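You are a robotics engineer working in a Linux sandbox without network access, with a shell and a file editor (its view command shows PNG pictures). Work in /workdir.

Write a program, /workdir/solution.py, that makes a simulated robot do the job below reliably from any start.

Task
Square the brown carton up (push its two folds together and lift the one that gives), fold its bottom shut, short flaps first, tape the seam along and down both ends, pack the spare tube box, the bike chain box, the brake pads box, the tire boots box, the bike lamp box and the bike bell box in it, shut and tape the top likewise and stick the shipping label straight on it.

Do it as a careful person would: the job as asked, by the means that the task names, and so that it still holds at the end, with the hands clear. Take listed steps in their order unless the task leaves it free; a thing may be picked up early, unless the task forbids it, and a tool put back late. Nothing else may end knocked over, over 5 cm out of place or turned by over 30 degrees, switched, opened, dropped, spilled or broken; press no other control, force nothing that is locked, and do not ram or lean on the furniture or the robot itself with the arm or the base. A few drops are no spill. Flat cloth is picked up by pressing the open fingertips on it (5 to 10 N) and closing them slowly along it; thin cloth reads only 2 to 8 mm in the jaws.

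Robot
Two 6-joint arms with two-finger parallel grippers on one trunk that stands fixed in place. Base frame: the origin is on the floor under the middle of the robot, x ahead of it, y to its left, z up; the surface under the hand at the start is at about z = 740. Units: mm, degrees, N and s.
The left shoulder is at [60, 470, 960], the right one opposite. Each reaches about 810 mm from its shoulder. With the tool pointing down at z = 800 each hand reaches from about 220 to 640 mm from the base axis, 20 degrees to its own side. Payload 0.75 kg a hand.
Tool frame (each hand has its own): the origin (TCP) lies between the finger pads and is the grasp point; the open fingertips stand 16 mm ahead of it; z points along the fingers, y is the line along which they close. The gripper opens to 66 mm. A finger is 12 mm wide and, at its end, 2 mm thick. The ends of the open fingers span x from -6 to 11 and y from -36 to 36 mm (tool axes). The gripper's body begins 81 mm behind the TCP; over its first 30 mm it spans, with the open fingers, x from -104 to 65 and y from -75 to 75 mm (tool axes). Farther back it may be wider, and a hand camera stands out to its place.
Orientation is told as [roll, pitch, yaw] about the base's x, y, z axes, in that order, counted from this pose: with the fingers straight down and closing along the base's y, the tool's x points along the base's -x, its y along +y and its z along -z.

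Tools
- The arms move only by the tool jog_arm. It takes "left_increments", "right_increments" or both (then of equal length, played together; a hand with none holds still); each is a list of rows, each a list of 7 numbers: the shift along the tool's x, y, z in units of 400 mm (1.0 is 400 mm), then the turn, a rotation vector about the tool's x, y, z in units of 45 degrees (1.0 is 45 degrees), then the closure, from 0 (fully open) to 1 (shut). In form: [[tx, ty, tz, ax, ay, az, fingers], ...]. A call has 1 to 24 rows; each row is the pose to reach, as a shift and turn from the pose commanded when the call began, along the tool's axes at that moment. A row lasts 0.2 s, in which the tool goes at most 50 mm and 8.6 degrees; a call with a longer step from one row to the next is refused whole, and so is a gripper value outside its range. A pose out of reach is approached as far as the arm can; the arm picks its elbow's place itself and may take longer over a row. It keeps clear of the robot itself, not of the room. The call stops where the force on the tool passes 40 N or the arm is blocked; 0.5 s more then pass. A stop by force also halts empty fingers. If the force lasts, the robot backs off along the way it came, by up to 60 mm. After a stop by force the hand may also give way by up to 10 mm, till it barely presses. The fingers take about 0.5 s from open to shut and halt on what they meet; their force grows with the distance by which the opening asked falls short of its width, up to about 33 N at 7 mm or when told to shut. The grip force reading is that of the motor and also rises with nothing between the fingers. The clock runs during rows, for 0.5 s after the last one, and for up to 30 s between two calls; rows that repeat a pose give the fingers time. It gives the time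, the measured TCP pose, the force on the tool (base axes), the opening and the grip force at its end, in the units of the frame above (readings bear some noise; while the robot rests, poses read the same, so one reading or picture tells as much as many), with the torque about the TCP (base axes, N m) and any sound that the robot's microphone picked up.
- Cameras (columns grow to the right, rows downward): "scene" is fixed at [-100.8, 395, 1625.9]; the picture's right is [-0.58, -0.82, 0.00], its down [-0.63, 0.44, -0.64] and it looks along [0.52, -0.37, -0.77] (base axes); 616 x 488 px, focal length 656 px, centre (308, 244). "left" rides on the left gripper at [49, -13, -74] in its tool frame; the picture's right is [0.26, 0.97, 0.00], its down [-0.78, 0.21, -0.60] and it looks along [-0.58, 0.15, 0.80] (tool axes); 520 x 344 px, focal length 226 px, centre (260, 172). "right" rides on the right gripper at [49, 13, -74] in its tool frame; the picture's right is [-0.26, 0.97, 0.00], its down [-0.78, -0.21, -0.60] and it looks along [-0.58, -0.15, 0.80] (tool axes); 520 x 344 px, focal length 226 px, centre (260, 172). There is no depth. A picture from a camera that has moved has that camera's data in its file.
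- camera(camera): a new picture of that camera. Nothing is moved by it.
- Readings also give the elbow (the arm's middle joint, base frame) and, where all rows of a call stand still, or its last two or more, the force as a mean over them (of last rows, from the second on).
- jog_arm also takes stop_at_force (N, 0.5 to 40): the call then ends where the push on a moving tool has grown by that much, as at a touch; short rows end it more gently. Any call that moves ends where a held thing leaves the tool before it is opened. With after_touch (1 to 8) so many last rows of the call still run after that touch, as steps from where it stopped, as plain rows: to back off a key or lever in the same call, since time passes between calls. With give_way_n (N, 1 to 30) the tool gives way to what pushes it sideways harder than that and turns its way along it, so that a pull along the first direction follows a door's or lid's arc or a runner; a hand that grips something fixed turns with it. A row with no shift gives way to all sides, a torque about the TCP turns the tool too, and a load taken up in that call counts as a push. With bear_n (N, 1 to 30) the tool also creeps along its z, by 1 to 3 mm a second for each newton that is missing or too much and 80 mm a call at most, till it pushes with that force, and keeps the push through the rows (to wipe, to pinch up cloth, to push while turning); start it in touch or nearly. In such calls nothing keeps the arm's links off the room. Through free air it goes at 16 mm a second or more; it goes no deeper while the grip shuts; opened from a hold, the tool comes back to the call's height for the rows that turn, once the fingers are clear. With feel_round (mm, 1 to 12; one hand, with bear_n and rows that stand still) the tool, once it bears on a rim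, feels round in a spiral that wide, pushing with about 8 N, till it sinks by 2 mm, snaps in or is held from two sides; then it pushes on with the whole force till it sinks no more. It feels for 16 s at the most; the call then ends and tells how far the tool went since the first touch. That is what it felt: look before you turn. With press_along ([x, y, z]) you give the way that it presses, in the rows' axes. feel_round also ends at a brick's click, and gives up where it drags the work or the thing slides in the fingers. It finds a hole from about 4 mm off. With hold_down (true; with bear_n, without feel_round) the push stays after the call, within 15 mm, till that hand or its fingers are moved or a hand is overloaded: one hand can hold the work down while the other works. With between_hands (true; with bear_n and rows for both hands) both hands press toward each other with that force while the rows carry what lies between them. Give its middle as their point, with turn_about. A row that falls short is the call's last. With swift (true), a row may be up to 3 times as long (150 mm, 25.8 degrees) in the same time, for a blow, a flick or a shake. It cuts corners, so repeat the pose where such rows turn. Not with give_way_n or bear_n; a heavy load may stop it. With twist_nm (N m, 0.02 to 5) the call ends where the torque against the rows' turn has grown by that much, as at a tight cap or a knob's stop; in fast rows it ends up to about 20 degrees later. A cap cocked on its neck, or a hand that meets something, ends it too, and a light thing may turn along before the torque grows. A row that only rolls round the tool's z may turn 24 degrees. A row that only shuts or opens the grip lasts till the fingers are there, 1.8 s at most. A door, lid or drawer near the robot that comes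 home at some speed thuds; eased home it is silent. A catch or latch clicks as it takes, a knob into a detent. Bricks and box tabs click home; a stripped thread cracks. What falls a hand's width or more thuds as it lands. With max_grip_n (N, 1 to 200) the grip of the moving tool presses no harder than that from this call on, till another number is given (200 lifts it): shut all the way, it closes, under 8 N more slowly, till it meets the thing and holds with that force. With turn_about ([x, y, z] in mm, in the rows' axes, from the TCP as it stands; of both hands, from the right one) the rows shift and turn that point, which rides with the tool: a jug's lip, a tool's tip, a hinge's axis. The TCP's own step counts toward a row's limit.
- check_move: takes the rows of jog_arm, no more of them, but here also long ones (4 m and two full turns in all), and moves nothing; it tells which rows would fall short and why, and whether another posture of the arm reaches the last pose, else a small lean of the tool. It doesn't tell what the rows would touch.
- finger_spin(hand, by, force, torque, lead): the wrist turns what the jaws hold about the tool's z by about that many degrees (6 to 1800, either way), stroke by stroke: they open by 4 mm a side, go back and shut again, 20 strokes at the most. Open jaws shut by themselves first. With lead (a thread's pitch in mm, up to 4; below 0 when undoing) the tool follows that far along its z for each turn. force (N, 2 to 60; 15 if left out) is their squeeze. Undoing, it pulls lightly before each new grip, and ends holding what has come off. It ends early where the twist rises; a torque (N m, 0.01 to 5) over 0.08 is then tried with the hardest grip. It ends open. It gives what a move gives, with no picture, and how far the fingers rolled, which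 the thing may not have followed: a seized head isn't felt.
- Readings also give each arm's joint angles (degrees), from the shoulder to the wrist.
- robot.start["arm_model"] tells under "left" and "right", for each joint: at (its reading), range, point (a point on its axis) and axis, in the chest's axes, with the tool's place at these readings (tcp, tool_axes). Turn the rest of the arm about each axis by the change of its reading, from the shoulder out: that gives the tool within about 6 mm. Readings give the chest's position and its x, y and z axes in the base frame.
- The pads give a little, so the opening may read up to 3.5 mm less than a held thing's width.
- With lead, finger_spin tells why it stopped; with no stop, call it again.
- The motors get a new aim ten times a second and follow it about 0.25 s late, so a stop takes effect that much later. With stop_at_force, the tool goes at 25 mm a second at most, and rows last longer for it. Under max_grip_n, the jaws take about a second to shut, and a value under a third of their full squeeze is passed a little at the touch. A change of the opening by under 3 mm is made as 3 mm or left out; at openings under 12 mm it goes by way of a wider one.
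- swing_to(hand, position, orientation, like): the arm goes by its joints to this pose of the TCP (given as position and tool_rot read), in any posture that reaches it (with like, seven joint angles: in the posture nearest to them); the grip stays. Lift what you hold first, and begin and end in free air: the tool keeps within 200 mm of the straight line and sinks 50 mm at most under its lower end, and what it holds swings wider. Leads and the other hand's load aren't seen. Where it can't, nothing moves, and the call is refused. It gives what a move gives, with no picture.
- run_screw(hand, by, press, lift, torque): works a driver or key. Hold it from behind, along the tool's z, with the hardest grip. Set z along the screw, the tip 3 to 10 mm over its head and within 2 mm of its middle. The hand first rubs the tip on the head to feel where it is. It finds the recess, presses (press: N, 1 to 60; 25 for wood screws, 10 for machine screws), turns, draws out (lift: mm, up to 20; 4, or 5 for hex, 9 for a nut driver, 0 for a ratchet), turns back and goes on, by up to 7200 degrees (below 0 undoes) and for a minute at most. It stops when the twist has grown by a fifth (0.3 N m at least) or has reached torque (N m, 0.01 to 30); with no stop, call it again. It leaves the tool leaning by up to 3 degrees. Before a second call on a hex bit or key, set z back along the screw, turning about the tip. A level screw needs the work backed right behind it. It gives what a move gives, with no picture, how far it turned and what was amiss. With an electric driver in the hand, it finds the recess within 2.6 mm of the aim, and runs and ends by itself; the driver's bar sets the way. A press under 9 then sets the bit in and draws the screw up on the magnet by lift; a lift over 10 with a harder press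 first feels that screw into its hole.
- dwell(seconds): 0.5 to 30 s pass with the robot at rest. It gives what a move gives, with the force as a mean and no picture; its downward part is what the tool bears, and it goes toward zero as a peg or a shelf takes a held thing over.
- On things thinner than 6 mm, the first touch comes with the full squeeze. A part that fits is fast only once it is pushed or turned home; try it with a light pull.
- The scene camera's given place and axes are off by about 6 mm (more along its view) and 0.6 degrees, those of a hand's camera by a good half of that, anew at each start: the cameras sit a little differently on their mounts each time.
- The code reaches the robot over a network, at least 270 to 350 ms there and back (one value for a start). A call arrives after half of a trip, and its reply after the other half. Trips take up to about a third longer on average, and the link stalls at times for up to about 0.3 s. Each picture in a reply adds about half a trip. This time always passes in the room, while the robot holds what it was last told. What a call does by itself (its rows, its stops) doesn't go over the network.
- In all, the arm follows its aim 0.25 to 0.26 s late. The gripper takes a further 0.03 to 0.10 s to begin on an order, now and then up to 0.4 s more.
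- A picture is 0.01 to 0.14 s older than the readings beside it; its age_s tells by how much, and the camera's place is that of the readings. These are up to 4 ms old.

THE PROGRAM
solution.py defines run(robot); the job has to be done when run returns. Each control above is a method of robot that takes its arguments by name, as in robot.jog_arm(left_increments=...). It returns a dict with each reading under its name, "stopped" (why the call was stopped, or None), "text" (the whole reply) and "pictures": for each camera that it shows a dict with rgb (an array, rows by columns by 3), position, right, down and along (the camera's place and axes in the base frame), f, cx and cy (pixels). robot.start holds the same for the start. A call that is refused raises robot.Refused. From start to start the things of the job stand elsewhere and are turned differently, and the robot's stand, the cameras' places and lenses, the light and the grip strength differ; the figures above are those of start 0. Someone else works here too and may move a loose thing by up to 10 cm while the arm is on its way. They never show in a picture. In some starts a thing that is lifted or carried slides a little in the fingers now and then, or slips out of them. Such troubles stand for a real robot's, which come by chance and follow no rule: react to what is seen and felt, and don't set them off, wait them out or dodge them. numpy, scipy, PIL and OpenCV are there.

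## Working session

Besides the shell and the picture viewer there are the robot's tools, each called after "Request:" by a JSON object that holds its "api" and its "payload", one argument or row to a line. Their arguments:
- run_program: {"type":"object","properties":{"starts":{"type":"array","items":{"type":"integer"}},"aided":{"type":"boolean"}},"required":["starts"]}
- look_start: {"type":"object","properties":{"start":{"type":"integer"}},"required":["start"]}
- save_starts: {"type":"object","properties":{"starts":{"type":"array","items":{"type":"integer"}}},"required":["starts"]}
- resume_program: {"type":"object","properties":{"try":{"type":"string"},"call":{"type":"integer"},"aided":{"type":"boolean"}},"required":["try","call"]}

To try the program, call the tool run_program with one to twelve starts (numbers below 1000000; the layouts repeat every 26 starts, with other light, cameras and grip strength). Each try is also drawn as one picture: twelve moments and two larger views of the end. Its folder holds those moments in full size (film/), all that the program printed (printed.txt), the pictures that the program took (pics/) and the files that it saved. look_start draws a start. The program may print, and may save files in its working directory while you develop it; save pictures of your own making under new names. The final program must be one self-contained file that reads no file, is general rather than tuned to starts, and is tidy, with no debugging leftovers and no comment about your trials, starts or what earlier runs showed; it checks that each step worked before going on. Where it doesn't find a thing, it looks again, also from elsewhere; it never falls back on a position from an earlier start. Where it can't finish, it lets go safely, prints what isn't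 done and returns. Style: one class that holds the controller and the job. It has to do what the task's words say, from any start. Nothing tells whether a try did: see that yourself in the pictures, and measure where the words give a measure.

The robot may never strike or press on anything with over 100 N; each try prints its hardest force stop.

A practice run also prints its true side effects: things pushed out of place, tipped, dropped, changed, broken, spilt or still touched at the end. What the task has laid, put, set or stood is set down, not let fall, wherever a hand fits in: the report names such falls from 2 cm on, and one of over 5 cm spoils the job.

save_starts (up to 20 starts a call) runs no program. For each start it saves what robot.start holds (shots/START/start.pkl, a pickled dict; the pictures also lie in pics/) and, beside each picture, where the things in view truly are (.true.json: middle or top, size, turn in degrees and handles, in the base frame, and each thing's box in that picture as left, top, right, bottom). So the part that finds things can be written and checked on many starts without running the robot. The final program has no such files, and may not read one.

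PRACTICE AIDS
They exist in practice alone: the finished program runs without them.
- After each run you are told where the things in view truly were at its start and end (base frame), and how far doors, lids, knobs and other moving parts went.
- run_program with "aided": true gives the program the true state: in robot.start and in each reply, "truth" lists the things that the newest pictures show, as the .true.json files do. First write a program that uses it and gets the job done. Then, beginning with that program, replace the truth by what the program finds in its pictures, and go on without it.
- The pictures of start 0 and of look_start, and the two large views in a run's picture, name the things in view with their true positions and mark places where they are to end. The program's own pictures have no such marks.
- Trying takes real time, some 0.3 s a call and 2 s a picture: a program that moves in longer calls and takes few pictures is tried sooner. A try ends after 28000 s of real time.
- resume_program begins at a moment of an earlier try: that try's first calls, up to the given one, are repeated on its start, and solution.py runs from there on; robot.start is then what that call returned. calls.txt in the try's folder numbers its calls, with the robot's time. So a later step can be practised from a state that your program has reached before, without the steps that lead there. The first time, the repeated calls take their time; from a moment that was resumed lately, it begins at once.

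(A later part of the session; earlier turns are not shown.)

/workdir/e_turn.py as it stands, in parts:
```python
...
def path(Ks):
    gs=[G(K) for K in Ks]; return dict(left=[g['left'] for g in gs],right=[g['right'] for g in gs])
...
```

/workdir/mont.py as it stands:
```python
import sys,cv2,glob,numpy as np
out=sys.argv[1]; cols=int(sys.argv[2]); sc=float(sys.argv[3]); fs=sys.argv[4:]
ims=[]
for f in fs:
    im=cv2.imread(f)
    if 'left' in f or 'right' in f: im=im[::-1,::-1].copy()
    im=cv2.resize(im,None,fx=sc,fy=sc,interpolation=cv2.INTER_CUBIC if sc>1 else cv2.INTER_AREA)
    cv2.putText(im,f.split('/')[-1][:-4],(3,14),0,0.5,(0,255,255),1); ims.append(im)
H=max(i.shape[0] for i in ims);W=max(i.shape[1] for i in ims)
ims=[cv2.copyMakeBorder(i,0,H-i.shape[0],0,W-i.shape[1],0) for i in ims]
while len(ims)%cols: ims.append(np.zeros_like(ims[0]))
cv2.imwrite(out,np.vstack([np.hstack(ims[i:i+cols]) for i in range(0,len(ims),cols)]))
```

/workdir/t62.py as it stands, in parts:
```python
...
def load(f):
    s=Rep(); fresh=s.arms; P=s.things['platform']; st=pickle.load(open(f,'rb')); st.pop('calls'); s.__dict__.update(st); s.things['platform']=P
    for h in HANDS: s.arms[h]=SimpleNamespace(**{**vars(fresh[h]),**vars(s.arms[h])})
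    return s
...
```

View /workdir/v/a.png

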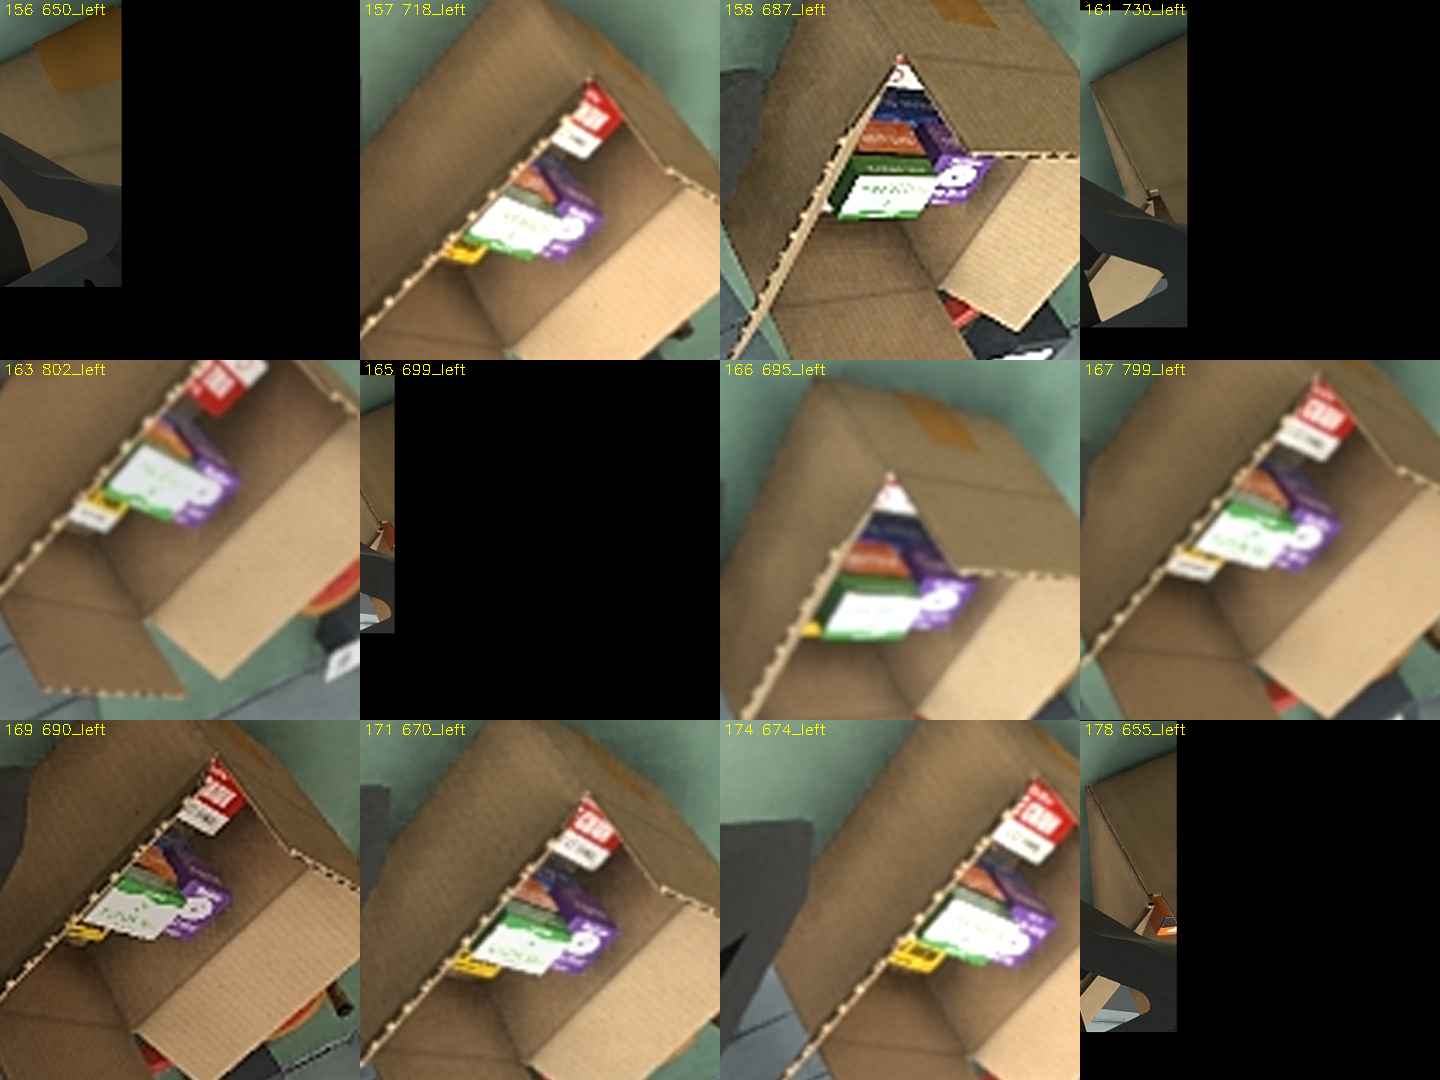

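Request:
{"api": "run_program", "payload": {
  "starts": [185,186,188,190,194,196,198,199,201,202,203,197]
}}

```text
start 185: the program ran to its end; ended at 2591 s after 972 calls; force stops 0; side effects: none; picture: runs/090_start185/film.png
truly, at the start (base frame, mm): brown carton middle [452.0, 58.0, 742.0], turned -75.0 degrees; spare tube box middle [645.0, 327.0, 760.0], turned -7.0 degrees; brown carton inside top [409.0, 47.0, 823.0], turned -75.0 degrees; bike chain box middle [656.0, 207.0, 752.0], turned 18.0 degrees; brake pads box middle [525.0, 395.0, 751.0], turned -23.0 degrees; tire boots box middle [482.0, 231.0, 751.0], turned 8.0 degrees; bike lamp box middle [384.0, 389.0, 757.0], turned -96.0 degrees; bike bell box middle [377.0, 255.0, 759.0], turned -101.0 degrees; shipping label middle [599.0, -524.0, 815.0], turned -119.0 degrees; brown carton back bottom flap middle [405.0, -120.0, 751.0], turned to 0.0 degrees (shut 90.0, open 0.0); brown carton front bottom flap middle [364.0, 35.0, 742.0], turned to 0.0 degrees (shut 90.0, open 0.0); brown carton left bottom flap middle [358.0, 70.0, 748.0], turned to 0.0 degrees (shut 90.0, open 0.0); brown carton back wall middle [493.0, -96.0, 751.0], turned to 178.0 degrees (shut 90.0, open 0.0); brown carton left wall middle [443.0, 92.0, 748.0], turned to 2.0 degrees (shut 90.0, open 0.0); brown carton left top flap middle [527.0, 115.0, 748.0], turned to 0.0 degrees (shut 90.0, open 0.0); brown carton back top flap middle [581.0, -73.0, 751.0], turned to 0.0 degrees (shut 90.0, open 0.0)
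truly, at the end (base frame, mm): brown carton middle [331.0, -44.0, 792.0], turned 91.0 degrees; shipping label middle [374.0, -42.0, 845.0], turned 1.0 degrees; brown carton left top flap middle [413.0, -116.0, 839.0], turned to 90.0 degrees (shut 90.0, open 0.0); brown carton left wall middle [415.0, -157.0, 792.0], turned to 88.2 degrees (shut 90.0, open 0.0); red tape gun middle [533.0, -351.0, 769.0], turned 5.0 degrees; brown carton front top flap middle [371.0, -43.0, 843.0], turned to 90.3 degrees (shut 90.0, open 0.0)
truly, parts that move: brown carton back bottom flap turns from 90 (shut) to 0 (open) degrees: 0 at the start, -2.2 to 90.6 on the way, 90.3 at the end; brown carton front bottom flap turns from 90 (shut) to 0 (open) degrees: 0 at the start, 0 to 90.6 on the way, 90 at the end; brown carton left bottom flap turns from 90 (shut) to 0 (open) degrees: 0 at the start, 0 to 160.9 on the way, 89.7 at the end; brown carton back wall turns from 90 (shut) to 0 (open) degrees: 178 at the start, 45 to 178 on the way, 91.8 at the end; brown carton left wall turns from 90 (shut) to 0 (open) degrees: 2 at the start, 2 to 135 on the way, 88.2 at the end; brown carton left top flap turns from 90 (shut) to 0 (open) degrees: 0 at the start, 0 to 146 on the way, 90 at the end; brown carton back top flap turns from 90 (shut) to 0 (open) degrees: 0 at the start, -79 to 90.3 on the way, 90.2 at the end; brown carton front top flap turns from 90 (shut) to 0 (open) degrees: 0 at the start, -77.3 to 90.3 on the way, 90.3 at the end
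The carton is packed, taped and labelled.

start 186: the program ran to its end; ended at 2714 s after 1016 calls; force stops 0; side effects: none; picture: runs/090_start186/film.png
truly, at the start (base frame, mm): brown carton middle [486.0, 43.0, 742.0], turned -85.0 degrees; spare tube box middle [721.0, 306.0, 760.0], turned -12.0 degrees; brown carton inside top [442.0, 39.0, 823.0], turned -85.0 degrees; bike chain box middle [664.0, 187.0, 752.0], turned -4.0 degrees; brake pads box middle [533.0, 357.0, 751.0], turned -25.0 degrees; tire boots box middle [552.0, 239.0, 751.0], turned -11.0 degrees; bike lamp box middle [391.0, 391.0, 757.0], turned -92.0 degrees; bike bell box middle [413.0, 225.0, 759.0], turned -100.0 degrees; shipping label middle [520.0, -547.0, 815.0], turned -79.0 degrees; brown carton left bottom flap middle [396.0, 70.0, 748.0], turned to 0.0 degrees (shut 90.0, open 0.0); brown carton back bottom flap middle [411.0, -125.0, 751.0], turned to 0.0 degrees (shut 90.0, open 0.0); brown carton left wall middle [483.0, 78.0, 748.0], turned to 2.0 degrees (shut 90.0, open 0.0); brown carton front bottom flap middle [396.0, 34.0, 742.0], turned to 0.0 degrees (shut 90.0, open 0.0); brown carton left top flap middle [570.0, 86.0, 748.0], turned to 0.0 degrees (shut 90.0, open 0.0); brown carton back wall middle [502.0, -116.0, 751.0], turned to 178.0 degrees (shut 90.0, open 0.0); brown carton front top flap middle [577.0, 52.0, 742.0], turned to 0.0 degrees (shut 90.0, open 0.0)
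truly, at the end (base frame, mm): brown carton middle [332.0, -49.0, 792.0], turned 92.0 degrees; shipping label middle [374.0, -45.0, 845.0], turned 5.0 degrees; brown carton left top flap middle [416.0, -119.0, 839.0], turned to 90.0 degrees (shut 90.0, open 0.0); brown carton left wall middle [419.0, -159.0, 792.0], turned to 87.6 degrees (shut 90.0, open 0.0); brown carton front top flap middle [373.0, -47.0, 843.0], turned to 90.3 degrees (shut 90.0, open 0.0); red tape gun middle [545.0, -343.0, 769.0], turned 6.0 degrees; label feeder middle [545.0, -542.0, 777.0], turned -79.0 degrees
truly, parts that move: brown carton left bottom flap turns from 90 (shut) to 0 (open) degrees: 0 at the start, 0 to 166.1 on the way, 89.7 at the end; brown carton back bottom flap turns from 90 (shut) to 0 (open) degrees: 0 at the start, -2.7 to 90.5 on the way, 90 at the end; brown carton left wall turns from 90 (shut) to 0 (open) degrees: 2 at the start, 2 to 135 on the way, 87.6 at the end; brown carton front bottom flap turns from 90 (shut) to 0 (open) degrees: 0 at the start, -2.7 to 90.7 on the way, 90.3 at the end; brown carton left top flap turns from 90 (shut) to 0 (open) degrees: 0 at the start, 0 to 146.1 on the way, 90 at the end; brown carton back wall turns from 90 (shut) to 0 (open) degrees: 178 at the start, 45 to 178 on the way, 92.4 at the end; brown carton front top flap turns from 90 (shut) to 0 (open) degrees: 0 at the start, -77.7 to 90.3 on the way, 90.3 at the end; brown carton back top flap turns from 90 (shut) to 0 (open) degrees: 0 at the start, -78 to 90.3 on the way, 90.1 at the end
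The carton is packed, taped and labelled.

start 188: the program ran to its end; ended at 2736 s after 1010 calls; force stops 0; side effects: none; picture: runs/090_start188/film.png
truly, at the start (base frame, mm): brown carton middle [372.0, 33.0, 742.0], turned -90.0 degrees; spare tube box middle [570.0, 347.0, 760.0], turned 0.0 degrees; brown carton inside top [327.0, 33.0, 823.0], turned -90.0 degrees; bike chain box middle [529.0, 238.0, 752.0], turned -19.0 degrees; brake pads box middle [403.0, 336.0, 751.0], turned -15.0 degrees; tire boots box middle [382.0, 225.0, 751.0], turned 2.0 degrees; bike lamp box middle [295.0, 374.0, 757.0], turned -87.0 degrees; bike bell box middle [281.0, 246.0, 759.0], turned -94.0 degrees; shipping label middle [447.0, -522.0, 815.0], turned -81.0 degrees; brown carton left wall middle [372.0, 68.0, 748.0], turned to 2.0 degrees (shut 90.0, open 0.0); brown carton front bottom flap middle [280.0, 33.0, 742.0], turned to 0.0 degrees (shut 90.0, open 0.0); brown carton left bottom flap middle [284.0, 68.0, 748.0], turned to 0.0 degrees (shut 90.0, open 0.0); brown carton back wall middle [372.0, -127.0, 751.0], turned to 178.0 degrees (shut 90.0, open 0.0); brown carton back bottom flap middle [281.0, -127.0, 751.0], turned to 0.0 degrees (shut 90.0, open 0.0); brown carton front top flap middle [463.0, 33.0, 742.0], turned to 0.0 degrees (shut 90.0, open 0.0); brown carton left top flap middle [459.0, 68.0, 748.0], turned to 0.0 degrees (shut 90.0, open 0.0)
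truly, at the end (base frame, mm): brown carton middle [324.0, -187.0, 792.0], turned 141.0 degrees; shipping label middle [353.0, -155.0, 845.0], turned 52.0 degrees; brown carton front top flap middle [350.0, -155.0, 843.0], turned to 90.3 degrees (shut 90.0, open 0.0); brown carton left top flap middle [433.0, -170.0, 839.0], turned to 90.0 degrees (shut 90.0, open 0.0); red tape gun middle [450.0, -335.0, 769.0], turned 11.0 degrees; label feeder middle [472.0, -518.0, 777.0], turned -81.0 degrees; brown carton left wall middle [465.0, -195.0, 792.0], turned to 88.6 degrees (shut 90.0, open 0.0); brown carton back top flap middle [398.0, -89.0, 843.0], turned to 90.1 degrees (shut 90.0, open 0.0); brown carton right top flap middle [315.0, -73.0, 839.0], turned to 90.0 degrees (shut 90.0, open 0.0)
truly, parts that move: brown carton left wall turns from 90 (shut) to 0 (open) degrees: 2 at the start, 2 to 135 on the way, 88.6 at the end; brown carton front bottom flap turns from 90 (shut) to 0 (open) degrees: 0 at the start, 0 to 90.7 on the way, 90 at the end; brown carton left bottom flap turns from 90 (shut) to 0 (open) degrees: 0 at the start, 0 to 162.4 on the way, 89.7 at the end; brown carton back wall turns from 90 (shut) to 0 (open) degrees: 178 at the start, 45 to 178 on the way, 91.4 at the end; brown carton back bottom flap turns from 90 (shut) to 0 (open) degrees: 0 at the start, -1.5 to 90.7 on the way, 90.1 at the end; brown carton front top flap turns from 90 (shut) to 0 (open) degrees: 0 at the start, -76.8 to 90.3 on the way, 90.3 at the end; brown carton left top flap turns from 90 (shut) to 0 (open) degrees: 0 at the start, 0 to 146 on the way, 90 at the end; brown carton right wall turns from 90 (shut) to 0 (open) degrees: 2 at the start, 2 to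 135 on the way, 88.6 at the end
The carton is packed, taped and labelled.

start 190: the program ran to its end; ended at 2679 s after 994 calls; force stops 0; side effects: none; picture: runs/090_start190/film.png
truly, at the start (base frame, mm): brown carton middle [392.0, 97.0, 742.0], turned -65.0 degrees; spare tube box middle [538.0, 418.0, 760.0], turned 4.0 degrees; brown carton inside top [352.0, 78.0, 823.0], turned -65.0 degrees; bike chain box middle [565.0, 259.0, 752.0], turned 13.0 degrees; brake pads box middle [389.0, 413.0, 751.0], turned 4.0 degrees; tire boots box middle [453.0, 308.0, 751.0], turned -2.0 degrees; bike lamp box middle [294.0, 437.0, 757.0], turned -124.0 degrees; bike bell box middle [319.0, 303.0, 759.0], turned -91.0 degrees; shipping label middle [377.0, -475.0, 815.0], turned -85.0 degrees; brown carton front bottom flap middle [309.0, 58.0, 742.0], turned to 0.0 degrees (shut 90.0, open 0.0); brown carton left bottom flap middle [298.0, 92.0, 748.0], turned to 0.0 degrees (shut 90.0, open 0.0); brown carton back bottom flap middle [377.0, -87.0, 751.0], turned to 0.0 degrees (shut 90.0, open 0.0); brown carton left wall middle [377.0, 129.0, 748.0], turned to 2.0 degrees (shut 90.0, open 0.0); brown carton back wall middle [460.0, -48.0, 751.0], turned to 178.0 degrees (shut 90.0, open 0.0); brown carton front top flap middle [475.0, 136.0, 742.0], turned to 0.0 degrees (shut 90.0, open 0.0); brown carton left top flap middle [457.0, 166.0, 748.0], turned to 0.0 degrees (shut 90.0, open 0.0)
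truly, at the end (base frame, mm): brown carton middle [327.0, -174.0, 792.0], turned 141.0 degrees; shipping label middle [354.0, -139.0, 845.0], turned 50.0 degrees; label feeder middle [403.0, -472.0, 777.0], turned -85.0 degrees; brown carton front top flap middle [352.0, -143.0, 843.0], turned to 90.2 degrees (shut 90.0, open 0.0); brown carton left top flap middle [435.0, -157.0, 839.0], turned to 89.9 degrees (shut 90.0, open 0.0); red tape gun middle [477.0, -322.0, 769.0], turned 3.0 degrees; brown carton left wall middle [468.0, -182.0, 792.0], turned to 88.4 degrees (shut 90.0, open 0.0); brown carton back top flap middle [400.0, -76.0, 843.0], turned to 90.2 degrees (shut 90.0, open 0.0); brown carton right top flap middle [317.0, -61.0, 839.0], turned to 89.9 degrees (shut 90.0, open 0.0)
truly, parts that move: brown carton front bottom flap turns from 90 (shut) to 0 (open) degrees: 0 at the start, 0 to 90.6 on the way, 90 at the end; brown carton left bottom flap turns from 90 (shut) to 0 (open) degrees: 0 at the start, 0 to 160.8 on the way, 89.7 at the end; brown carton back bottom flap turns from 90 (shut) to 0 (open) degrees: 0 at the start, -1.5 to 90.6 on the way, 90 at the end; brown carton left wall turns from 90 (shut) to 0 (open) degrees: 2 at the start, 2 to 135 on the way, 88.4 at the end; brown carton back wall turns from 90 (shut) to 0 (open) degrees: 178 at the start, 45 to 178 on the way, 91.6 at the end; brown carton front top flap turns from 90 (shut) to 0 (open) degrees: 0 at the start, -76.8 to 90.3 on the way, 90.2 at the end; brown carton left top flap turns from 90 (shut) to 0 (open) degrees: 0 at the start, 0 to 146 on the way, 89.9 at the end; brown carton back top flap turns from 90 (shut) to 0 (open) degrees: 0 at the start, -79.1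 to 90.3 on the way, 90.2 at the end
Trouble in the step "pack the bike lamp box": a move was cut short (stopped in row 8 (left hand): the held thing left the tool; the commanded pose is now the measured one)
The carton is packed, taped and labelled.

start 194: the program ran to its end; ended at 2863 s after 1071 calls; force stops 0; side effects: none; picture: runs/090_start194/film.png
truly, at the start (base frame, mm): spare tube box middle [709.0, 326.0, 760.0], turned 4.0 degrees; brown carton inside top [457.0, 60.0, 823.0], turned -95.0 degrees; bike chain box middle [640.0, 209.0, 752.0], turned -29.0 degrees; brake pads box middle [541.0, 352.0, 751.0], turned -1.0 degrees; tire boots box middle [488.0, 274.0, 751.0], turned -6.0 degrees; bike lamp box middle [426.0, 358.0, 757.0], turned -82.0 degrees; bike bell box middle [397.0, 230.0, 759.0], turned -109.0 degrees; shipping label middle [519.0, -506.0, 815.0], turned -93.0 degrees; brown carton back bottom flap middle [397.0, -95.0, 751.0], turned to 0.0 degrees (shut 90.0, open 0.0); brown carton right bottom flap middle [398.0, -131.0, 745.0], turned to -0.0 degrees (shut 90.0, open 0.0); brown carton front bottom flap middle [411.0, 64.0, 742.0], turned to 0.0 degrees (shut 90.0, open 0.0); brown carton back wall middle [488.0, -103.0, 751.0], turned to 178.0 degrees (shut 90.0, open 0.0); brown carton left bottom flap middle [418.0, 99.0, 748.0], turned to 0.0 degrees (shut 90.0, open 0.0); brown carton right wall middle [485.0, -138.0, 745.0], turned to 2.0 degrees (shut 90.0, open 0.0); brown carton left wall middle [505.0, 91.0, 748.0], turned to 2.0 degrees (shut 90.0, open 0.0); brown carton back top flap middle [579.0, -111.0, 751.0], turned to 0.0 degrees (shut 90.0, open 0.0)
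truly, at the end (base frame, mm): brown carton middle [335.0, -47.0, 792.0], turned 92.0 degrees; shipping label middle [374.0, -44.0, 845.0], turned 3.0 degrees; brown carton left top flap middle [420.0, -120.0, 839.0], turned to 90.0 degrees (shut 90.0, open 0.0); brown carton left wall middle [422.0, -160.0, 792.0], turned to 90.3 degrees (shut 90.0, open 0.0); brown carton front top flap middle [375.0, -45.0, 843.0], turned to 90.3 degrees (shut 90.0, open 0.0); label feeder middle [545.0, -507.0, 777.0], turned -93.0 degrees
truly, parts that move: brown carton back bottom flap turns from 90 (shut) to 0 (open) degrees: 0 at the start, -6.2 to 90.7 on the way, 90.3 at the end; brown carton right bottom flap turns from 90 (shut) to 0 (open) degrees: -0 at the start, -0 to 157.2 on the way, 90.1 at the end; brown carton front bottom flap turns from 90 (shut) to 0 (open) degrees: 0 at the start, 0 to 90.6 on the way, 90.1 at the end; brown carton back wall turns from 90 (shut) to 0 (open) degrees: 178 at the start, 45 to 178 on the way, 89.7 at the end; brown carton left bottom flap turns from 90 (shut) to 0 (open) degrees: 0 at the start, 0 to 158.2 on the way, 89.7 at the end; brown carton right wall turns from 90 (shut) to 0 (open) degrees: 2 at the start, 2 to 135 on the way, 90.3 at the end; brown carton left wall turns from 90 (shut) to 0 (open) degrees: 2 at the start, 2 to 135 on the way, 90.3 at the end; brown carton back top flap turns from 90 (shut) to 0 (open) degrees: 0 at the start, -78.6 to 90.3 on the way, 90.1 at the end
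Trouble in the step "pack the brake pads box": the carton has been moved
The carton is packed, taped and labelled.

start 196: the program ran to its end; ended at 3113 s after 1153 calls; force stops 0; side effects: none; picture: runs/090_start196/film.png
truly, at the start (base frame, mm): brown carton middle [412.0, 41.0, 742.0], turned -68.0 degrees; spare tube box middle [554.0, 367.0, 760.0], turned -8.0 degrees; brown carton inside top [370.0, 24.0, 823.0], turned -68.0 degrees; bike chain box middle [561.0, 244.0, 752.0], turned -22.0 degrees; brake pads box middle [409.0, 353.0, 751.0], turned 21.0 degrees; tire boots box middle [446.0, 264.0, 751.0], turned 17.0 degrees; bike lamp box middle [287.0, 373.0, 757.0], turned -82.0 degrees; bike bell box middle [282.0, 246.0, 759.0], turned -84.0 degrees; shipping label middle [430.0, -526.0, 815.0], turned -104.0 degrees; brown carton front bottom flap middle [327.0, 6.0, 742.0], turned to 0.0 degrees (shut 90.0, open 0.0); brown carton back bottom flap middle [388.0, -142.0, 751.0], turned to 0.0 degrees (shut 90.0, open 0.0); brown carton left bottom flap middle [317.0, 40.0, 748.0], turned to 0.0 degrees (shut 90.0, open 0.0); brown carton back wall middle [472.0, -107.0, 751.0], turned to 178.0 degrees (shut 90.0, open 0.0); brown carton left wall middle [398.0, 73.0, 748.0], turned to 2.0 degrees (shut 90.0, open 0.0); brown carton front top flap middle [496.0, 76.0, 742.0], turned to 0.0 degrees (shut 90.0, open 0.0); brown carton left top flap middle [479.0, 107.0, 748.0], turned to 0.0 degrees (shut 90.0, open 0.0)
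truly, at the end (base frame, mm): brown carton middle [327.0, -51.0, 792.0], turned 91.0 degrees; shipping label middle [369.0, -49.0, 845.0], turned 0.0 degrees; red tape gun middle [442.0, -330.0, 769.0], turned 5.0 degrees; brown carton left top flap middle [409.0, -124.0, 839.0], turned to 90.0 degrees (shut 90.0, open 0.0); brown carton left wall middle [411.0, -165.0, 792.0], turned to 88.4 degrees (shut 90.0, open 0.0); label feeder middle [455.0, -532.0, 777.0], turned -104.0 degrees; brown carton front top flap middle [368.0, -51.0, 843.0], turned to 90.2 degrees (shut 90.0, open 0.0); brown carton right top flap middle [409.0, 28.0, 839.0], turned to 90.1 degrees (shut 90.0, open 0.0)
truly, parts that move: brown carton front bottom flap turns from 90 (shut) to 0 (open) degrees: 0 at the start, 0 to 90.6 on the way, 90.2 at the end; brown carton back bottom flap turns from 90 (shut) to 0 (open) degrees: 0 at the start, -2.1 to 90.6 on the way, 90.3 at the end; brown carton left bottom flap turns from 90 (shut) to 0 (open) degrees: 0 at the start, 0 to 159.8 on the way, 89.7 at the end; brown carton back wall turns from 90 (shut) to 0 (open) degrees: 178 at the start, 45 to 178 on the way, 91.6 at the end; brown carton left wall turns from 90 (shut) to 0 (open) degrees: 2 at the start, 2 to 135 on the way, 88.4 at the end; brown carton front top flap turns from 90 (shut) to 0 (open) degrees: 0 at the start, -76.6 to 90.3 on the way, 90.2 at the end; brown carton left top flap turns from 90 (shut) to 0 (open) degrees: 0 at the start, 0 to 146 on the way, 90 at the end; brown carton right bottom flap turns from 90 (shut) to 0 (open) degrees: -0 at the start, -0 to 162 on the way, 89.9 at the end
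The carton is packed, taped and labelled.

start 198: the program ran to its end; ended at 3174 s after 1164 calls; force stops 0; side effects: none; picture: runs/090_start198/film.png
truly, at the start (base frame, mm): brown carton middle [357.0, 57.0, 742.0], turned -76.0 degrees; spare tube box middle [447.0, 435.0, 760.0], turned 13.0 degrees; brown carton inside top [314.0, 46.0, 823.0], turned -76.0 degrees; bike chain box middle [517.0, 239.0, 752.0], turned 18.0 degrees; brake pads box middle [432.0, 327.0, 751.0], turned -9.0 degrees; tire boots box middle [406.0, 254.0, 751.0], turned -13.0 degrees; bike lamp box middle [322.0, 363.0, 757.0], turned -119.0 degrees; bike bell box middle [300.0, 248.0, 759.0], turned -88.0 degrees; shipping label middle [404.0, -506.0, 815.0], turned -99.0 degrees; brown carton front bottom flap middle [268.0, 35.0, 742.0], turned to 0.0 degrees (shut 90.0, open 0.0); brown carton left bottom flap middle [264.0, 70.0, 748.0], turned to 0.0 degrees (shut 90.0, open 0.0); brown carton back bottom flap middle [306.0, -120.0, 751.0], turned to 0.0 degrees (shut 90.0, open 0.0); brown carton left wall middle [349.0, 91.0, 748.0], turned to 2.0 degrees (shut 90.0, open 0.0); brown carton back wall middle [395.0, -98.0, 751.0], turned to 178.0 degrees (shut 90.0, open 0.0); brown carton front top flap middle [446.0, 79.0, 742.0], turned to 0.0 degrees (shut 90.0, open 0.0); brown carton left top flap middle [434.0, 112.0, 748.0], turned to 0.0 degrees (shut 90.0, open 0.0)
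truly, at the end (base frame, mm): brown carton middle [329.0, -73.0, 792.0], turned 112.0 degrees; shipping label middle [369.0, -54.0, 845.0], turned 24.0 degrees; label feeder middle [430.0, -510.0, 777.0], turned -99.0 degrees; red tape gun middle [455.0, -335.0, 769.0], turned 17.0 degrees; brown carton left top flap middle [431.0, -110.0, 839.0], turned to 90.0 degrees (shut 90.0, open 0.0); brown carton left wall middle [448.0, -148.0, 792.0], turned to 88.0 degrees (shut 90.0, open 0.0); brown carton front top flap middle [366.0, -58.0, 843.0], turned to 90.3 degrees (shut 90.0, open 0.0); brown carton right top flap middle [376.0, 31.0, 839.0], turned to 90.2 degrees (shut 90.0, open 0.0); brown carton right wall middle [359.0, 69.0, 792.0], turned to 88.0 degrees (shut 90.0, open 0.0)
truly, parts that move: brown carton front bottom flap turns from 90 (shut) to 0 (open) degrees: 0 at the start, -0.6 to 90.6 on the way, 90.2 at the end; brown carton left bottom flap turns from 90 (shut) to 0 (open) degrees: 0 at the start, 0 to 163 on the way, 89.7 at the end; brown carton back bottom flap turns from 90 (shut) to 0 (open) degrees: 0 at the start, -3 to 90.6 on the way, 90.3 at the end; brown carton left wall turns from 90 (shut) to 0 (open) degrees: 2 at the start, 2 to 135 on the way, 88 at the end; brown carton back wall turns from 90 (shut) to 0 (open) degrees: 178 at the start, 45 to 178 on the way, 92 at the end; brown carton front top flap turns from 90 (shut) to 0 (open) degrees: 0 at the start, -77.5 to 90.3 on the way, 90.3 at the end; brown carton left top flap turns from 90 (shut) to 0 (open) degrees: 0 at the start, 0 to 146.1 on the way, 90 at the end; brown carton back top flap turns from 90 (shut) to 0 (open) degrees: 0 at the start, -79 to 90.3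 on the way, 90.2 at the end
The carton is packed, taped and labelled.

start 199: the program ran to its end; ended at 2686 s after 1004 calls; force stops 0; side effects: none; picture: runs/090_start199/film.png
truly, at the start (base frame, mm): brown carton middle [485.0, 27.0, 742.0], turned -87.0 degrees; spare tube box middle [695.0, 350.0, 760.0], turned -32.0 degrees; brown carton inside top [440.0, 24.0, 823.0], turned -87.0 degrees; bike chain box middle [614.0, 211.0, 752.0], turned -20.0 degrees; brake pads box middle [510.0, 363.0, 751.0], turned -2.0 degrees; tire boots box middle [505.0, 245.0, 751.0], turned -6.0 degrees; bike lamp box middle [417.0, 353.0, 757.0], turned -118.0 degrees; bike bell box middle [417.0, 229.0, 759.0], turned -98.0 degrees; shipping label middle [653.0, -534.0, 815.0], turned -81.0 degrees; brown carton front bottom flap middle [394.0, 21.0, 742.0], turned to 0.0 degrees (shut 90.0, open 0.0); brown carton back bottom flap middle [403.0, -139.0, 751.0], turned to 0.0 degrees (shut 90.0, open 0.0); brown carton left bottom flap middle [395.0, 56.0, 748.0], turned to 0.0 degrees (shut 90.0, open 0.0); brown carton back wall middle [494.0, -133.0, 751.0], turned to 178.0 degrees (shut 90.0, open 0.0); brown carton left wall middle [483.0, 62.0, 748.0], turned to 2.0 degrees (shut 90.0, open 0.0); brown carton front top flap middle [576.0, 32.0, 742.0], turned to 0.0 degrees (shut 90.0, open 0.0); brown carton left top flap middle [570.0, 67.0, 748.0], turned to 0.0 degrees (shut 90.0, open 0.0)
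truly, at the end (base frame, mm): brown carton middle [332.0, -52.0, 792.0], turned 91.0 degrees; shipping label middle [373.0, -51.0, 845.0], turned 1.0 degrees; brown carton left top flap middle [415.0, -125.0, 839.0], turned to 90.0 degrees (shut 90.0, open 0.0); brown carton left wall middle [417.0, -165.0, 792.0], turned to 88.7 degrees (shut 90.0, open 0.0); brown carton front top flap middle [372.0, -51.0, 843.0], turned to 90.3 degrees (shut 90.0, open 0.0); red tape gun middle [530.0, -348.0, 769.0], turned 5.0 degrees
truly, parts that move: brown carton front bottom flap turns from 90 (shut) to 0 (open) degrees: 0 at the start, -0.1 to 90.5 on the way, 90 at the end; brown carton back bottom flap turns from 90 (shut) to 0 (open) degrees: 0 at the start, -3.3 to 90.7 on the way, 90.3 at the end; brown carton left bottom flap turns from 90 (shut) to 0 (open) degrees: 0 at the start, 0 to 156.4 on the way, 89.7 at the end; brown carton back wall turns from 90 (shut) to 0 (open) degrees: 178 at the start, 45 to 178 on the way, 91.3 at the end; brown carton left wall turns from 90 (shut) to 0 (open) degrees: 2 at the start, 2 to 135 on the way, 88.7 at the end; brown carton front top flap turns from 90 (shut) to 0 (open) degrees: 0 at the start, -77.4 to 90.3 on the way, 90.3 at the end; brown carton left top flap turns from 90 (shut) to 0 (open) degrees: 0 at the start, 0 to 146 on the way, 90 at the end; brown carton back top flap turns from 90 (shut) to 0 (open) degrees: 0 at the start, -78.9 to 90.3 on the way, 90.1 at the end
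The carton is packed, taped and labelled.

start 201: the program ran to its end; ended at 2512 s after 930 calls; force stops 0; side effects: none; picture: runs/090_start201/film.png
truly, at the start (base frame, mm): brown carton middle [398.0, 34.0, 742.0], turned -62.0 degrees; spare tube box middle [632.0, 365.0, 760.0], turned -17.0 degrees; brown carton inside top [358.0, 14.0, 823.0], turned -62.0 degrees; bike chain box middle [591.0, 226.0, 752.0], turned -22.0 degrees; brake pads box middle [488.0, 392.0, 751.0], turned -11.0 degrees; tire boots box middle [444.0, 268.0, 751.0], turned 13.0 degrees; bike lamp box middle [349.0, 360.0, 757.0], turned -111.0 degrees; bike bell box middle [358.0, 245.0, 759.0], turned -98.0 degrees; shipping label middle [505.0, -514.0, 815.0], turned -111.0 degrees; brown carton front bottom flap middle [317.0, -8.0, 742.0], turned to 0.0 degrees (shut 90.0, open 0.0); brown carton back bottom flap middle [391.0, -150.0, 751.0], turned to 0.0 degrees (shut 90.0, open 0.0); brown carton left bottom flap middle [304.0, 25.0, 748.0], turned to 0.0 degrees (shut 90.0, open 0.0); brown carton back wall middle [472.0, -107.0, 751.0], turned to 178.0 degrees (shut 90.0, open 0.0); brown carton left wall middle [381.0, 66.0, 748.0], turned to 2.0 degrees (shut 90.0, open 0.0); brown carton left top flap middle [459.0, 106.0, 748.0], turned to 0.0 degrees (shut 90.0, open 0.0); brown carton front top flap middle [479.0, 77.0, 742.0], turned to 0.0 degrees (shut 90.0, open 0.0)
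truly, at the end (base frame, mm): brown carton middle [340.0, -186.0, 792.0], turned 138.0 degrees; shipping label middle [368.0, -154.0, 845.0], turned 51.0 degrees; brown carton front top flap middle [367.0, -156.0, 843.0], turned to 90.3 degrees (shut 90.0, open 0.0); brown carton left top flap middle [448.0, -175.0, 839.0], turned to 90.0 degrees (shut 90.0, open 0.0); brown carton left wall middle [479.0, -201.0, 792.0], turned to 87.9 degrees (shut 90.0, open 0.0); brown carton right top flap middle [336.0, -72.0, 839.0], turned to 90.0 degrees (shut 90.0, open 0.0); brown carton back top flap middle [418.0, -91.0, 843.0], turned to 90.2 degrees (shut 90.0, open 0.0); label feeder middle [529.0, -523.0, 777.0], turned -111.0 degrees
truly, parts that move: brown carton front bottom flap turns from 90 (shut) to 0 (open) degrees: 0 at the start, -2.2 to 90.5 on the way, 90.2 at the end; brown carton back bottom flap turns from 90 (shut) to 0 (open) degrees: 0 at the start, -2.5 to 90.6 on the way, 90 at the end; brown carton left bottom flap turns from 90 (shut) to 0 (open) degrees: 0 at the start, 0 to 160 on the way, 90 at the end; brown carton back wall turns from 90 (shut) to 0 (open) degrees: 178 at the start, 45 to 178 on the way, 92.1 at the end; brown carton left wall turns from 90 (shut) to 0 (open) degrees: 2 at the start, 2 to 135 on the way, 87.9 at the end; brown carton left top flap turns from 90 (shut) to 0 (open) degrees: 0 at the start, 0 to 146 on the way, 90 at the end; brown carton front top flap turns from 90 (shut) to 0 (open) degrees: 0 at the start, -76.4 to 90.3 on the way, 90.3 at the end; brown carton right bottom flap turns from 90 (shut) to 0 (open) degrees: -0 at the start, -0 to 161.1 on the way, 89.7 at the end
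The carton is packed, taped and labelled.

start 202: the program ran to its end; ended at 2635 s after 981 calls; force stops 0; side effects: none; picture: runs/090_start202/film.png
truly, at the start (base frame, mm): spare tube box middle [554.0, 352.0, 760.0], turned 15.0 degrees; brown carton inside top [329.0, 30.0, 823.0], turned -57.0 degrees; bike chain box middle [570.0, 258.0, 752.0], turned -13.0 degrees; brake pads box middle [433.0, 344.0, 751.0], turned -22.0 degrees; tire boots box middle [436.0, 269.0, 751.0], turned 3.0 degrees; bike lamp box middle [328.0, 332.0, 757.0], turned -96.0 degrees; bike bell box middle [293.0, 225.0, 759.0], turned -97.0 degrees; shipping label middle [474.0, -511.0, 815.0], turned -90.0 degrees; brown carton left top flap middle [421.0, 132.0, 748.0], turned to 0.0 degrees (shut 90.0, open 0.0); brown carton left bottom flap middle [274.0, 36.0, 748.0], turned to 0.0 degrees (shut 90.0, open 0.0); brown carton front bottom flap middle [290.0, 5.0, 742.0], turned to 0.0 degrees (shut 90.0, open 0.0); brown carton front top flap middle [443.0, 105.0, 742.0], turned to 0.0 degrees (shut 90.0, open 0.0); brown carton left wall middle [347.0, 84.0, 748.0], turned to 2.0 degrees (shut 90.0, open 0.0); brown carton back bottom flap middle [377.0, -129.0, 751.0], turned to 0.0 degrees (shut 90.0, open 0.0); brown carton back wall middle [454.0, -79.0, 751.0], turned to 178.0 degrees (shut 90.0, open 0.0); brown carton back top flap middle [530.0, -29.0, 751.0], turned to 0.0 degrees (shut 90.0, open 0.0)
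truly, at the end (base frame, mm): brown carton middle [313.0, -44.0, 792.0], turned 92.0 degrees; shipping label middle [356.0, -39.0, 845.0], turned 3.0 degrees; brown carton left top flap middle [397.0, -114.0, 839.0], turned to 90.0 degrees (shut 90.0, open 0.0); brown carton left wall middle [400.0, -155.0, 792.0], turned to 88.0 degrees (shut 90.0, open 0.0); label feeder middle [500.0, -511.0, 777.0], turned -90.0 degrees; red tape gun middle [510.0, -362.0, 769.0], turned 5.0 degrees; brown carton front top flap middle [354.0, -42.0, 843.0], turned to 90.3 degrees (shut 90.0, open 0.0); brown carton right top flap middle [393.0, 38.0, 839.0], turned to 90.3 degrees (shut 90.0, open 0.0); brown carton right wall middle [390.0, 79.0, 792.0], turned to 88.0 degrees (shut 90.0, open 0.0)
truly, parts that move: brown carton left top flap turns from 90 (shut) to 0 (open) degrees: 0 at the start, 0 to 146.1 on the way, 90 at the end; brown carton left bottom flap turns from 90 (shut) to 0 (open) degrees: 0 at the start, 0 to 160.1 on the way, 89.7 at the end; brown carton front bottom flap turns from 90 (shut) to 0 (open) degrees: 0 at the start, 0 to 90.5 on the way, 90 at the end; brown carton front top flap turns from 90 (shut) to 0 (open) degrees: 0 at the start, -76.9 to 90.3 on the way, 90.3 at the end; brown carton left wall turns from 90 (shut) to 0 (open) degrees: 2 at the start, 2 to 135 on the way, 88 at the end; brown carton back bottom flap turns from 90 (shut) to 0 (open) degrees: 0 at the start, -1.4 to 90.6 on the way, 90.2 at the end; brown carton back wall turns from 90 (shut) to 0 (open) degrees: 178 at the start, 45 to 178 on the way, 92 at the end; brown carton back top flap turns from 90 (shut) to 0 (open) degrees: 0 at the start, -78.9 to 90.3 on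 the way, 90.1 at the end
Trouble in the step "tape the bottom": a move was cut short (stopped in row 18 (right hand): the held thing left the tool; the commanded pose is now the measured one)
The carton is packed, taped and labelled.

start 203: the program ran to its end; ended at 2853 s after 1036 calls; force stops 0; side effects: none; picture: runs/090_start203/film.png
truly, at the start (base frame, mm): brown carton middle [405.0, 35.0, 742.0], turned -90.0 degrees; spare tube box middle [535.0, 345.0, 760.0], turned -4.0 degrees; brown carton inside top [360.0, 35.0, 823.0], turned -90.0 degrees; bike chain box middle [525.0, 240.0, 752.0], turned 3.0 degrees; brake pads box middle [410.0, 350.0, 751.0], turned 5.0 degrees; tire boots box middle [405.0, 245.0, 751.0], turned -6.0 degrees; bike lamp box middle [305.0, 345.0, 757.0], turned -86.0 degrees; bike bell box middle [305.0, 240.0, 759.0], turned -95.0 degrees; shipping label middle [490.0, -500.0, 815.0], turned -90.0 degrees; brown carton back bottom flap middle [314.0, -125.0, 751.0], turned to 0.0 degrees (shut 90.0, open 0.0); brown carton back wall middle [405.0, -125.0, 751.0], turned to 178.0 degrees (shut 90.0, open 0.0); brown carton front bottom flap middle [314.0, 35.0, 742.0], turned to 0.0 degrees (shut 90.0, open 0.0); brown carton left bottom flap middle [318.0, 70.0, 748.0], turned to 0.0 degrees (shut 90.0, open 0.0); brown carton left wall middle [405.0, 70.0, 748.0], turned to 2.0 degrees (shut 90.0, open 0.0); brown carton back top flap middle [496.0, -125.0, 751.0], turned to 0.0 degrees (shut 90.0, open 0.0); brown carton front top flap middle [496.0, 35.0, 742.0], turned to 0.0 degrees (shut 90.0, open 0.0)
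truly, at the end (base frame, mm): brown carton middle [317.0, -50.0, 792.0], turned 92.0 degrees; shipping label middle [360.0, -49.0, 845.0], turned 3.0 degrees; red tape gun middle [449.0, -351.0, 769.0], turned 8.0 degrees; brown carton left top flap middle [400.0, -122.0, 839.0], turned to 90.0 degrees (shut 90.0, open 0.0); brown carton left wall middle [403.0, -162.0, 792.0], turned to 88.5 degrees (shut 90.0, open 0.0); label feeder middle [516.0, -500.0, 777.0], turned -90.0 degrees; brown carton front top flap middle [358.0, -49.0, 843.0], turned to 90.3 degrees (shut 90.0, open 0.0); brown carton right wall middle [395.0, 71.0, 792.0], turned to 88.5 degrees (shut 90.0, open 0.0); brown carton right top flap middle [397.0, 31.0, 839.0], turned to 90.2 degrees (shut 90.0, open 0.0)
truly, parts that move: brown carton back bottom flap turns from 90 (shut) to 0 (open) degrees: 0 at the start, -2.1 to 90.6 on the way, 90 at the end; brown carton back wall turns from 90 (shut) to 0 (open) degrees: 178 at the start, 45 to 178 on the way, 91.5 at the end; brown carton front bottom flap turns from 90 (shut) to 0 (open) degrees: 0 at the start, -2 to 90.7 on the way, 90 at the end; brown carton left bottom flap turns from 90 (shut) to 0 (open) degrees: 0 at the start, 0 to 164.6 on the way, 89.7 at the end; brown carton left wall turns from 90 (shut) to 0 (open) degrees: 2 at the start, 2 to 135 on the way, 88.5 at the end; brown carton back top flap turns from 90 (shut) to 0 (open) degrees: 0 at the start, -78.7 to 90.3 on the way, 90.1 at the end; brown carton front top flap turns from 90 (shut) to 0 (open) degrees: 0 at the start, -77.7 to 90.3 on the way, 90.3 at the end; brown carton right bottom flap turns from 90 (shut) to 0 (open) degrees: -0 at the start, -0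 to 160.2 on the way, 89.7 at the end
The carton is packed, taped and labelled.

start 197: the program ran to its end; ended at 2670 s after 1001 calls; force stops 0; side effects: none; picture: runs/090_start197/film.png
truly, at the start (base frame, mm): brown carton middle [371.0, 68.0, 742.0], turned -76.0 degrees; spare tube box middle [549.0, 388.0, 760.0], turned -27.0 degrees; brown carton inside top [328.0, 57.0, 823.0], turned -76.0 degrees; bike chain box middle [563.0, 269.0, 752.0], turned -4.0 degrees; brake pads box middle [399.0, 332.0, 751.0], turned 28.0 degrees; tire boots box middle [424.0, 248.0, 751.0], turned -8.0 degrees; bike lamp box middle [307.0, 321.0, 757.0], turned -94.0 degrees; bike bell box middle [310.0, 237.0, 759.0], turned -97.0 degrees; shipping label middle [388.0, -530.0, 815.0], turned -103.0 degrees; brown carton back wall middle [410.0, -87.0, 751.0], turned to 178.0 degrees (shut 90.0, open 0.0); brown carton back bottom flap middle [322.0, -110.0, 751.0], turned to 0.0 degrees (shut 90.0, open 0.0); brown carton front bottom flap middle [282.0, 45.0, 742.0], turned to 0.0 degrees (shut 90.0, open 0.0); brown carton left wall middle [362.0, 102.0, 748.0], turned to 2.0 degrees (shut 90.0, open 0.0); brown carton left bottom flap middle [277.0, 80.0, 748.0], turned to 0.0 degrees (shut 90.0, open 0.0); brown carton back top flap middle [499.0, -64.0, 751.0], turned to 0.0 degrees (shut 90.0, open 0.0); brown carton front top flap middle [459.0, 91.0, 742.0], turned to 0.0 degrees (shut 90.0, open 0.0)
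truly, at the end (base frame, mm): brown carton middle [325.0, -75.0, 792.0], turned 111.0 degrees; shipping label middle [364.0, -58.0, 845.0], turned 21.0 degrees; label feeder middle [413.0, -536.0, 777.0], turned -103.0 degrees; brown carton left top flap middle [427.0, -114.0, 839.0], turned to 90.0 degrees (shut 90.0, open 0.0); red tape gun middle [487.0, -349.0, 769.0], turned 3.0 degrees; brown carton left wall middle [443.0, -151.0, 792.0], turned to 88.1 degrees (shut 90.0, open 0.0); brown carton front top flap middle [363.0, -60.0, 843.0], turned to 90.3 degrees (shut 90.0, open 0.0); brown carton right wall middle [358.0, 66.0, 792.0], turned to 88.1 degrees (shut 90.0, open 0.0); brown carton right top flap middle [374.0, 29.0, 839.0], turned to 90.2 degrees (shut 90.0, open 0.0)
truly, parts that move: brown carton back wall turns from 90 (shut) to 0 (open) degrees: 178 at the start, 45 to 178 on the way, 91.9 at the end; brown carton back bottom flap turns from 90 (shut) to 0 (open) degrees: 0 at the start, -2.4 to 90.6 on the way, 90 at the end; brown carton front bottom flap turns from 90 (shut) to 0 (open) degrees: 0 at the start, -1.4 to 90.5 on the way, 90 at the end; brown carton left wall turns from 90 (shut) to 0 (open) degrees: 2 at the start, 2 to 135 on the way, 88.1 at the end; brown carton left bottom flap turns from 90 (shut) to 0 (open) degrees: 0 at the start, 0 to 159.4 on the way, 89.7 at the end; brown carton back top flap turns from 90 (shut) to 0 (open) degrees: 0 at the start, -78.5 to 90.3 on the way, 90.1 at the end; brown carton front top flap turns from 90 (shut) to 0 (open) degrees: 0 at the start, -77 to 90.3 on the way, 90.3 at the end; brown carton right bottom flap turns from 90 (shut) to 0 (open) degrees: -0 at the start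, -0 to 161.7 on the way, 89.7 at the end
The carton is packed, taped and labelled.
```

```bash
cd /workdir && cmp solution.py solution_089.py && cmp solution.py runs/090_start197/solution.py && echo same && cat > endv2.py <<'EOF'
import glob,json,cv2,numpy as np,os
mids={185:(413,-41),186:(414,-44),188:(374,-122),190:(376,-110),194:(416,-43),196:(408,-48),198:(404,-40),199:(413,-49),201:(392,-123),202:(395,-38),203:(399,-46),197:(400,-43)}
tiles=[]
for st,(x,y) in mids.items():
    fs=sorted(glob.glob(f'runs/090_start{st}/pics/*.png'),key=lambda f:int(os.path.basename(f).split('_')[0]))
    for cam in ('left','right','scene'):
        f=[f for f in fs if cam in os.path.basename(f)][-1]; j=json.load(open(f[:-4]+'.json'))
        p=np.array([x,y,805.])-j['position']; z=p@j['along']
        u=j['cx']+j['f']*(p@j['right'])/z; v=j['cy']+j['f']*(p@j['down'])/z; s=130/(j['f']*175/z)
        c=cv2.warpAffine(cv2.imread(f),np.array([[s,0,130-s*u],[0,s,130-s*v]]),(260,260),flags=cv2.INTER_CUBIC)
        if j['down'][2]>0: c=c[::-1,::-1].copy()
        cv2.putText(c,f'{st} {cam}',(3,14),0,0.5,(0,255,255),1); tiles.append(c)
cv2.imwrite('v/a.png',np.vstack([np.hstack(tiles[i:i+6]) for i in range(0,36,6)]))
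EOF
python3 endv2.py 2>&1 | tail -3
python3 mont.py v/b.png 4 0.6 $(for s in 185 186 188 190 194 196 198 199 201 202 203 197; do ls runs/090_start$s/film/11_*; done) 2>&1 | tail -3
grep -H Trouble runs/089_*/printed.txt runs/090_*/printed.txt | cut -c1-170 | head -20
echo ---; grep -n -i -E 'open\(|pickle|imwrite|\.save|truth|debug|note_fit|check_box|self\.trouble|/workdir|TODO|start [0-9]|run [0-9]' solution.py | head; grep -n -E '^class |^def run|print\(|^import|^from' solution.py | head -30
```

```text
same
runs/089_start163/printed.txt:Trouble in the step "tape the top": the tape has not run off the roll all the way
runs/089_start169/printed.txt:Trouble in the step "pack the bike bell box": a move was cut short (stopped in row 8 (left hand): the held thing left the tool; the commande
runs/089_start169/printed.txt:Trouble in the step "tape the top": the tape gun does not sit well in the fingers
runs/089_start171/printed.txt:Trouble in the step "stand it bottom up": the carton is not between the hands
runs/089_start171/printed.txt:Trouble in the step "lay the label on": the carton has been moved
runs/089_start171/printed.txt:Trouble in the step "lay the label on": the carton has been moved
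runs/090_start190/printed.txt:Trouble in the step "pack the bike lamp box": a move was cut short (stopped in row 8 (left hand): the held thing left the tool; the commande
runs/090_start194/printed.txt:Trouble in the step "pack the brake pads box": the carton has been moved
runs/090_start202/printed.txt:Trouble in the step "tape the bottom": a move was cut short (stopped in row 18 (right hand): the held thing left the tool; the commanded pos
---
6:import contextlib
7:import functools
8:import itertools
9:import math
10:from types import SimpleNamespace
12:import cv2
13:import numpy as np
14:from numpy.linalg import inv, norm
15:from scipy.ndimage import binary_closing, binary_erosion, binary_opening, correlate1d
16:from scipy.optimize import least_squares
17:from scipy.spatial.transform import Rotation
635:class Packer:
2124:                print(f'Trouble in the step "{name}": {trouble}')
2147:            print('Not done: ' + ', '.join(name for name, _ in steps) + '.')
2151:            print('The carton is packed, taped and labelled.')
2154:def run(robot):
```

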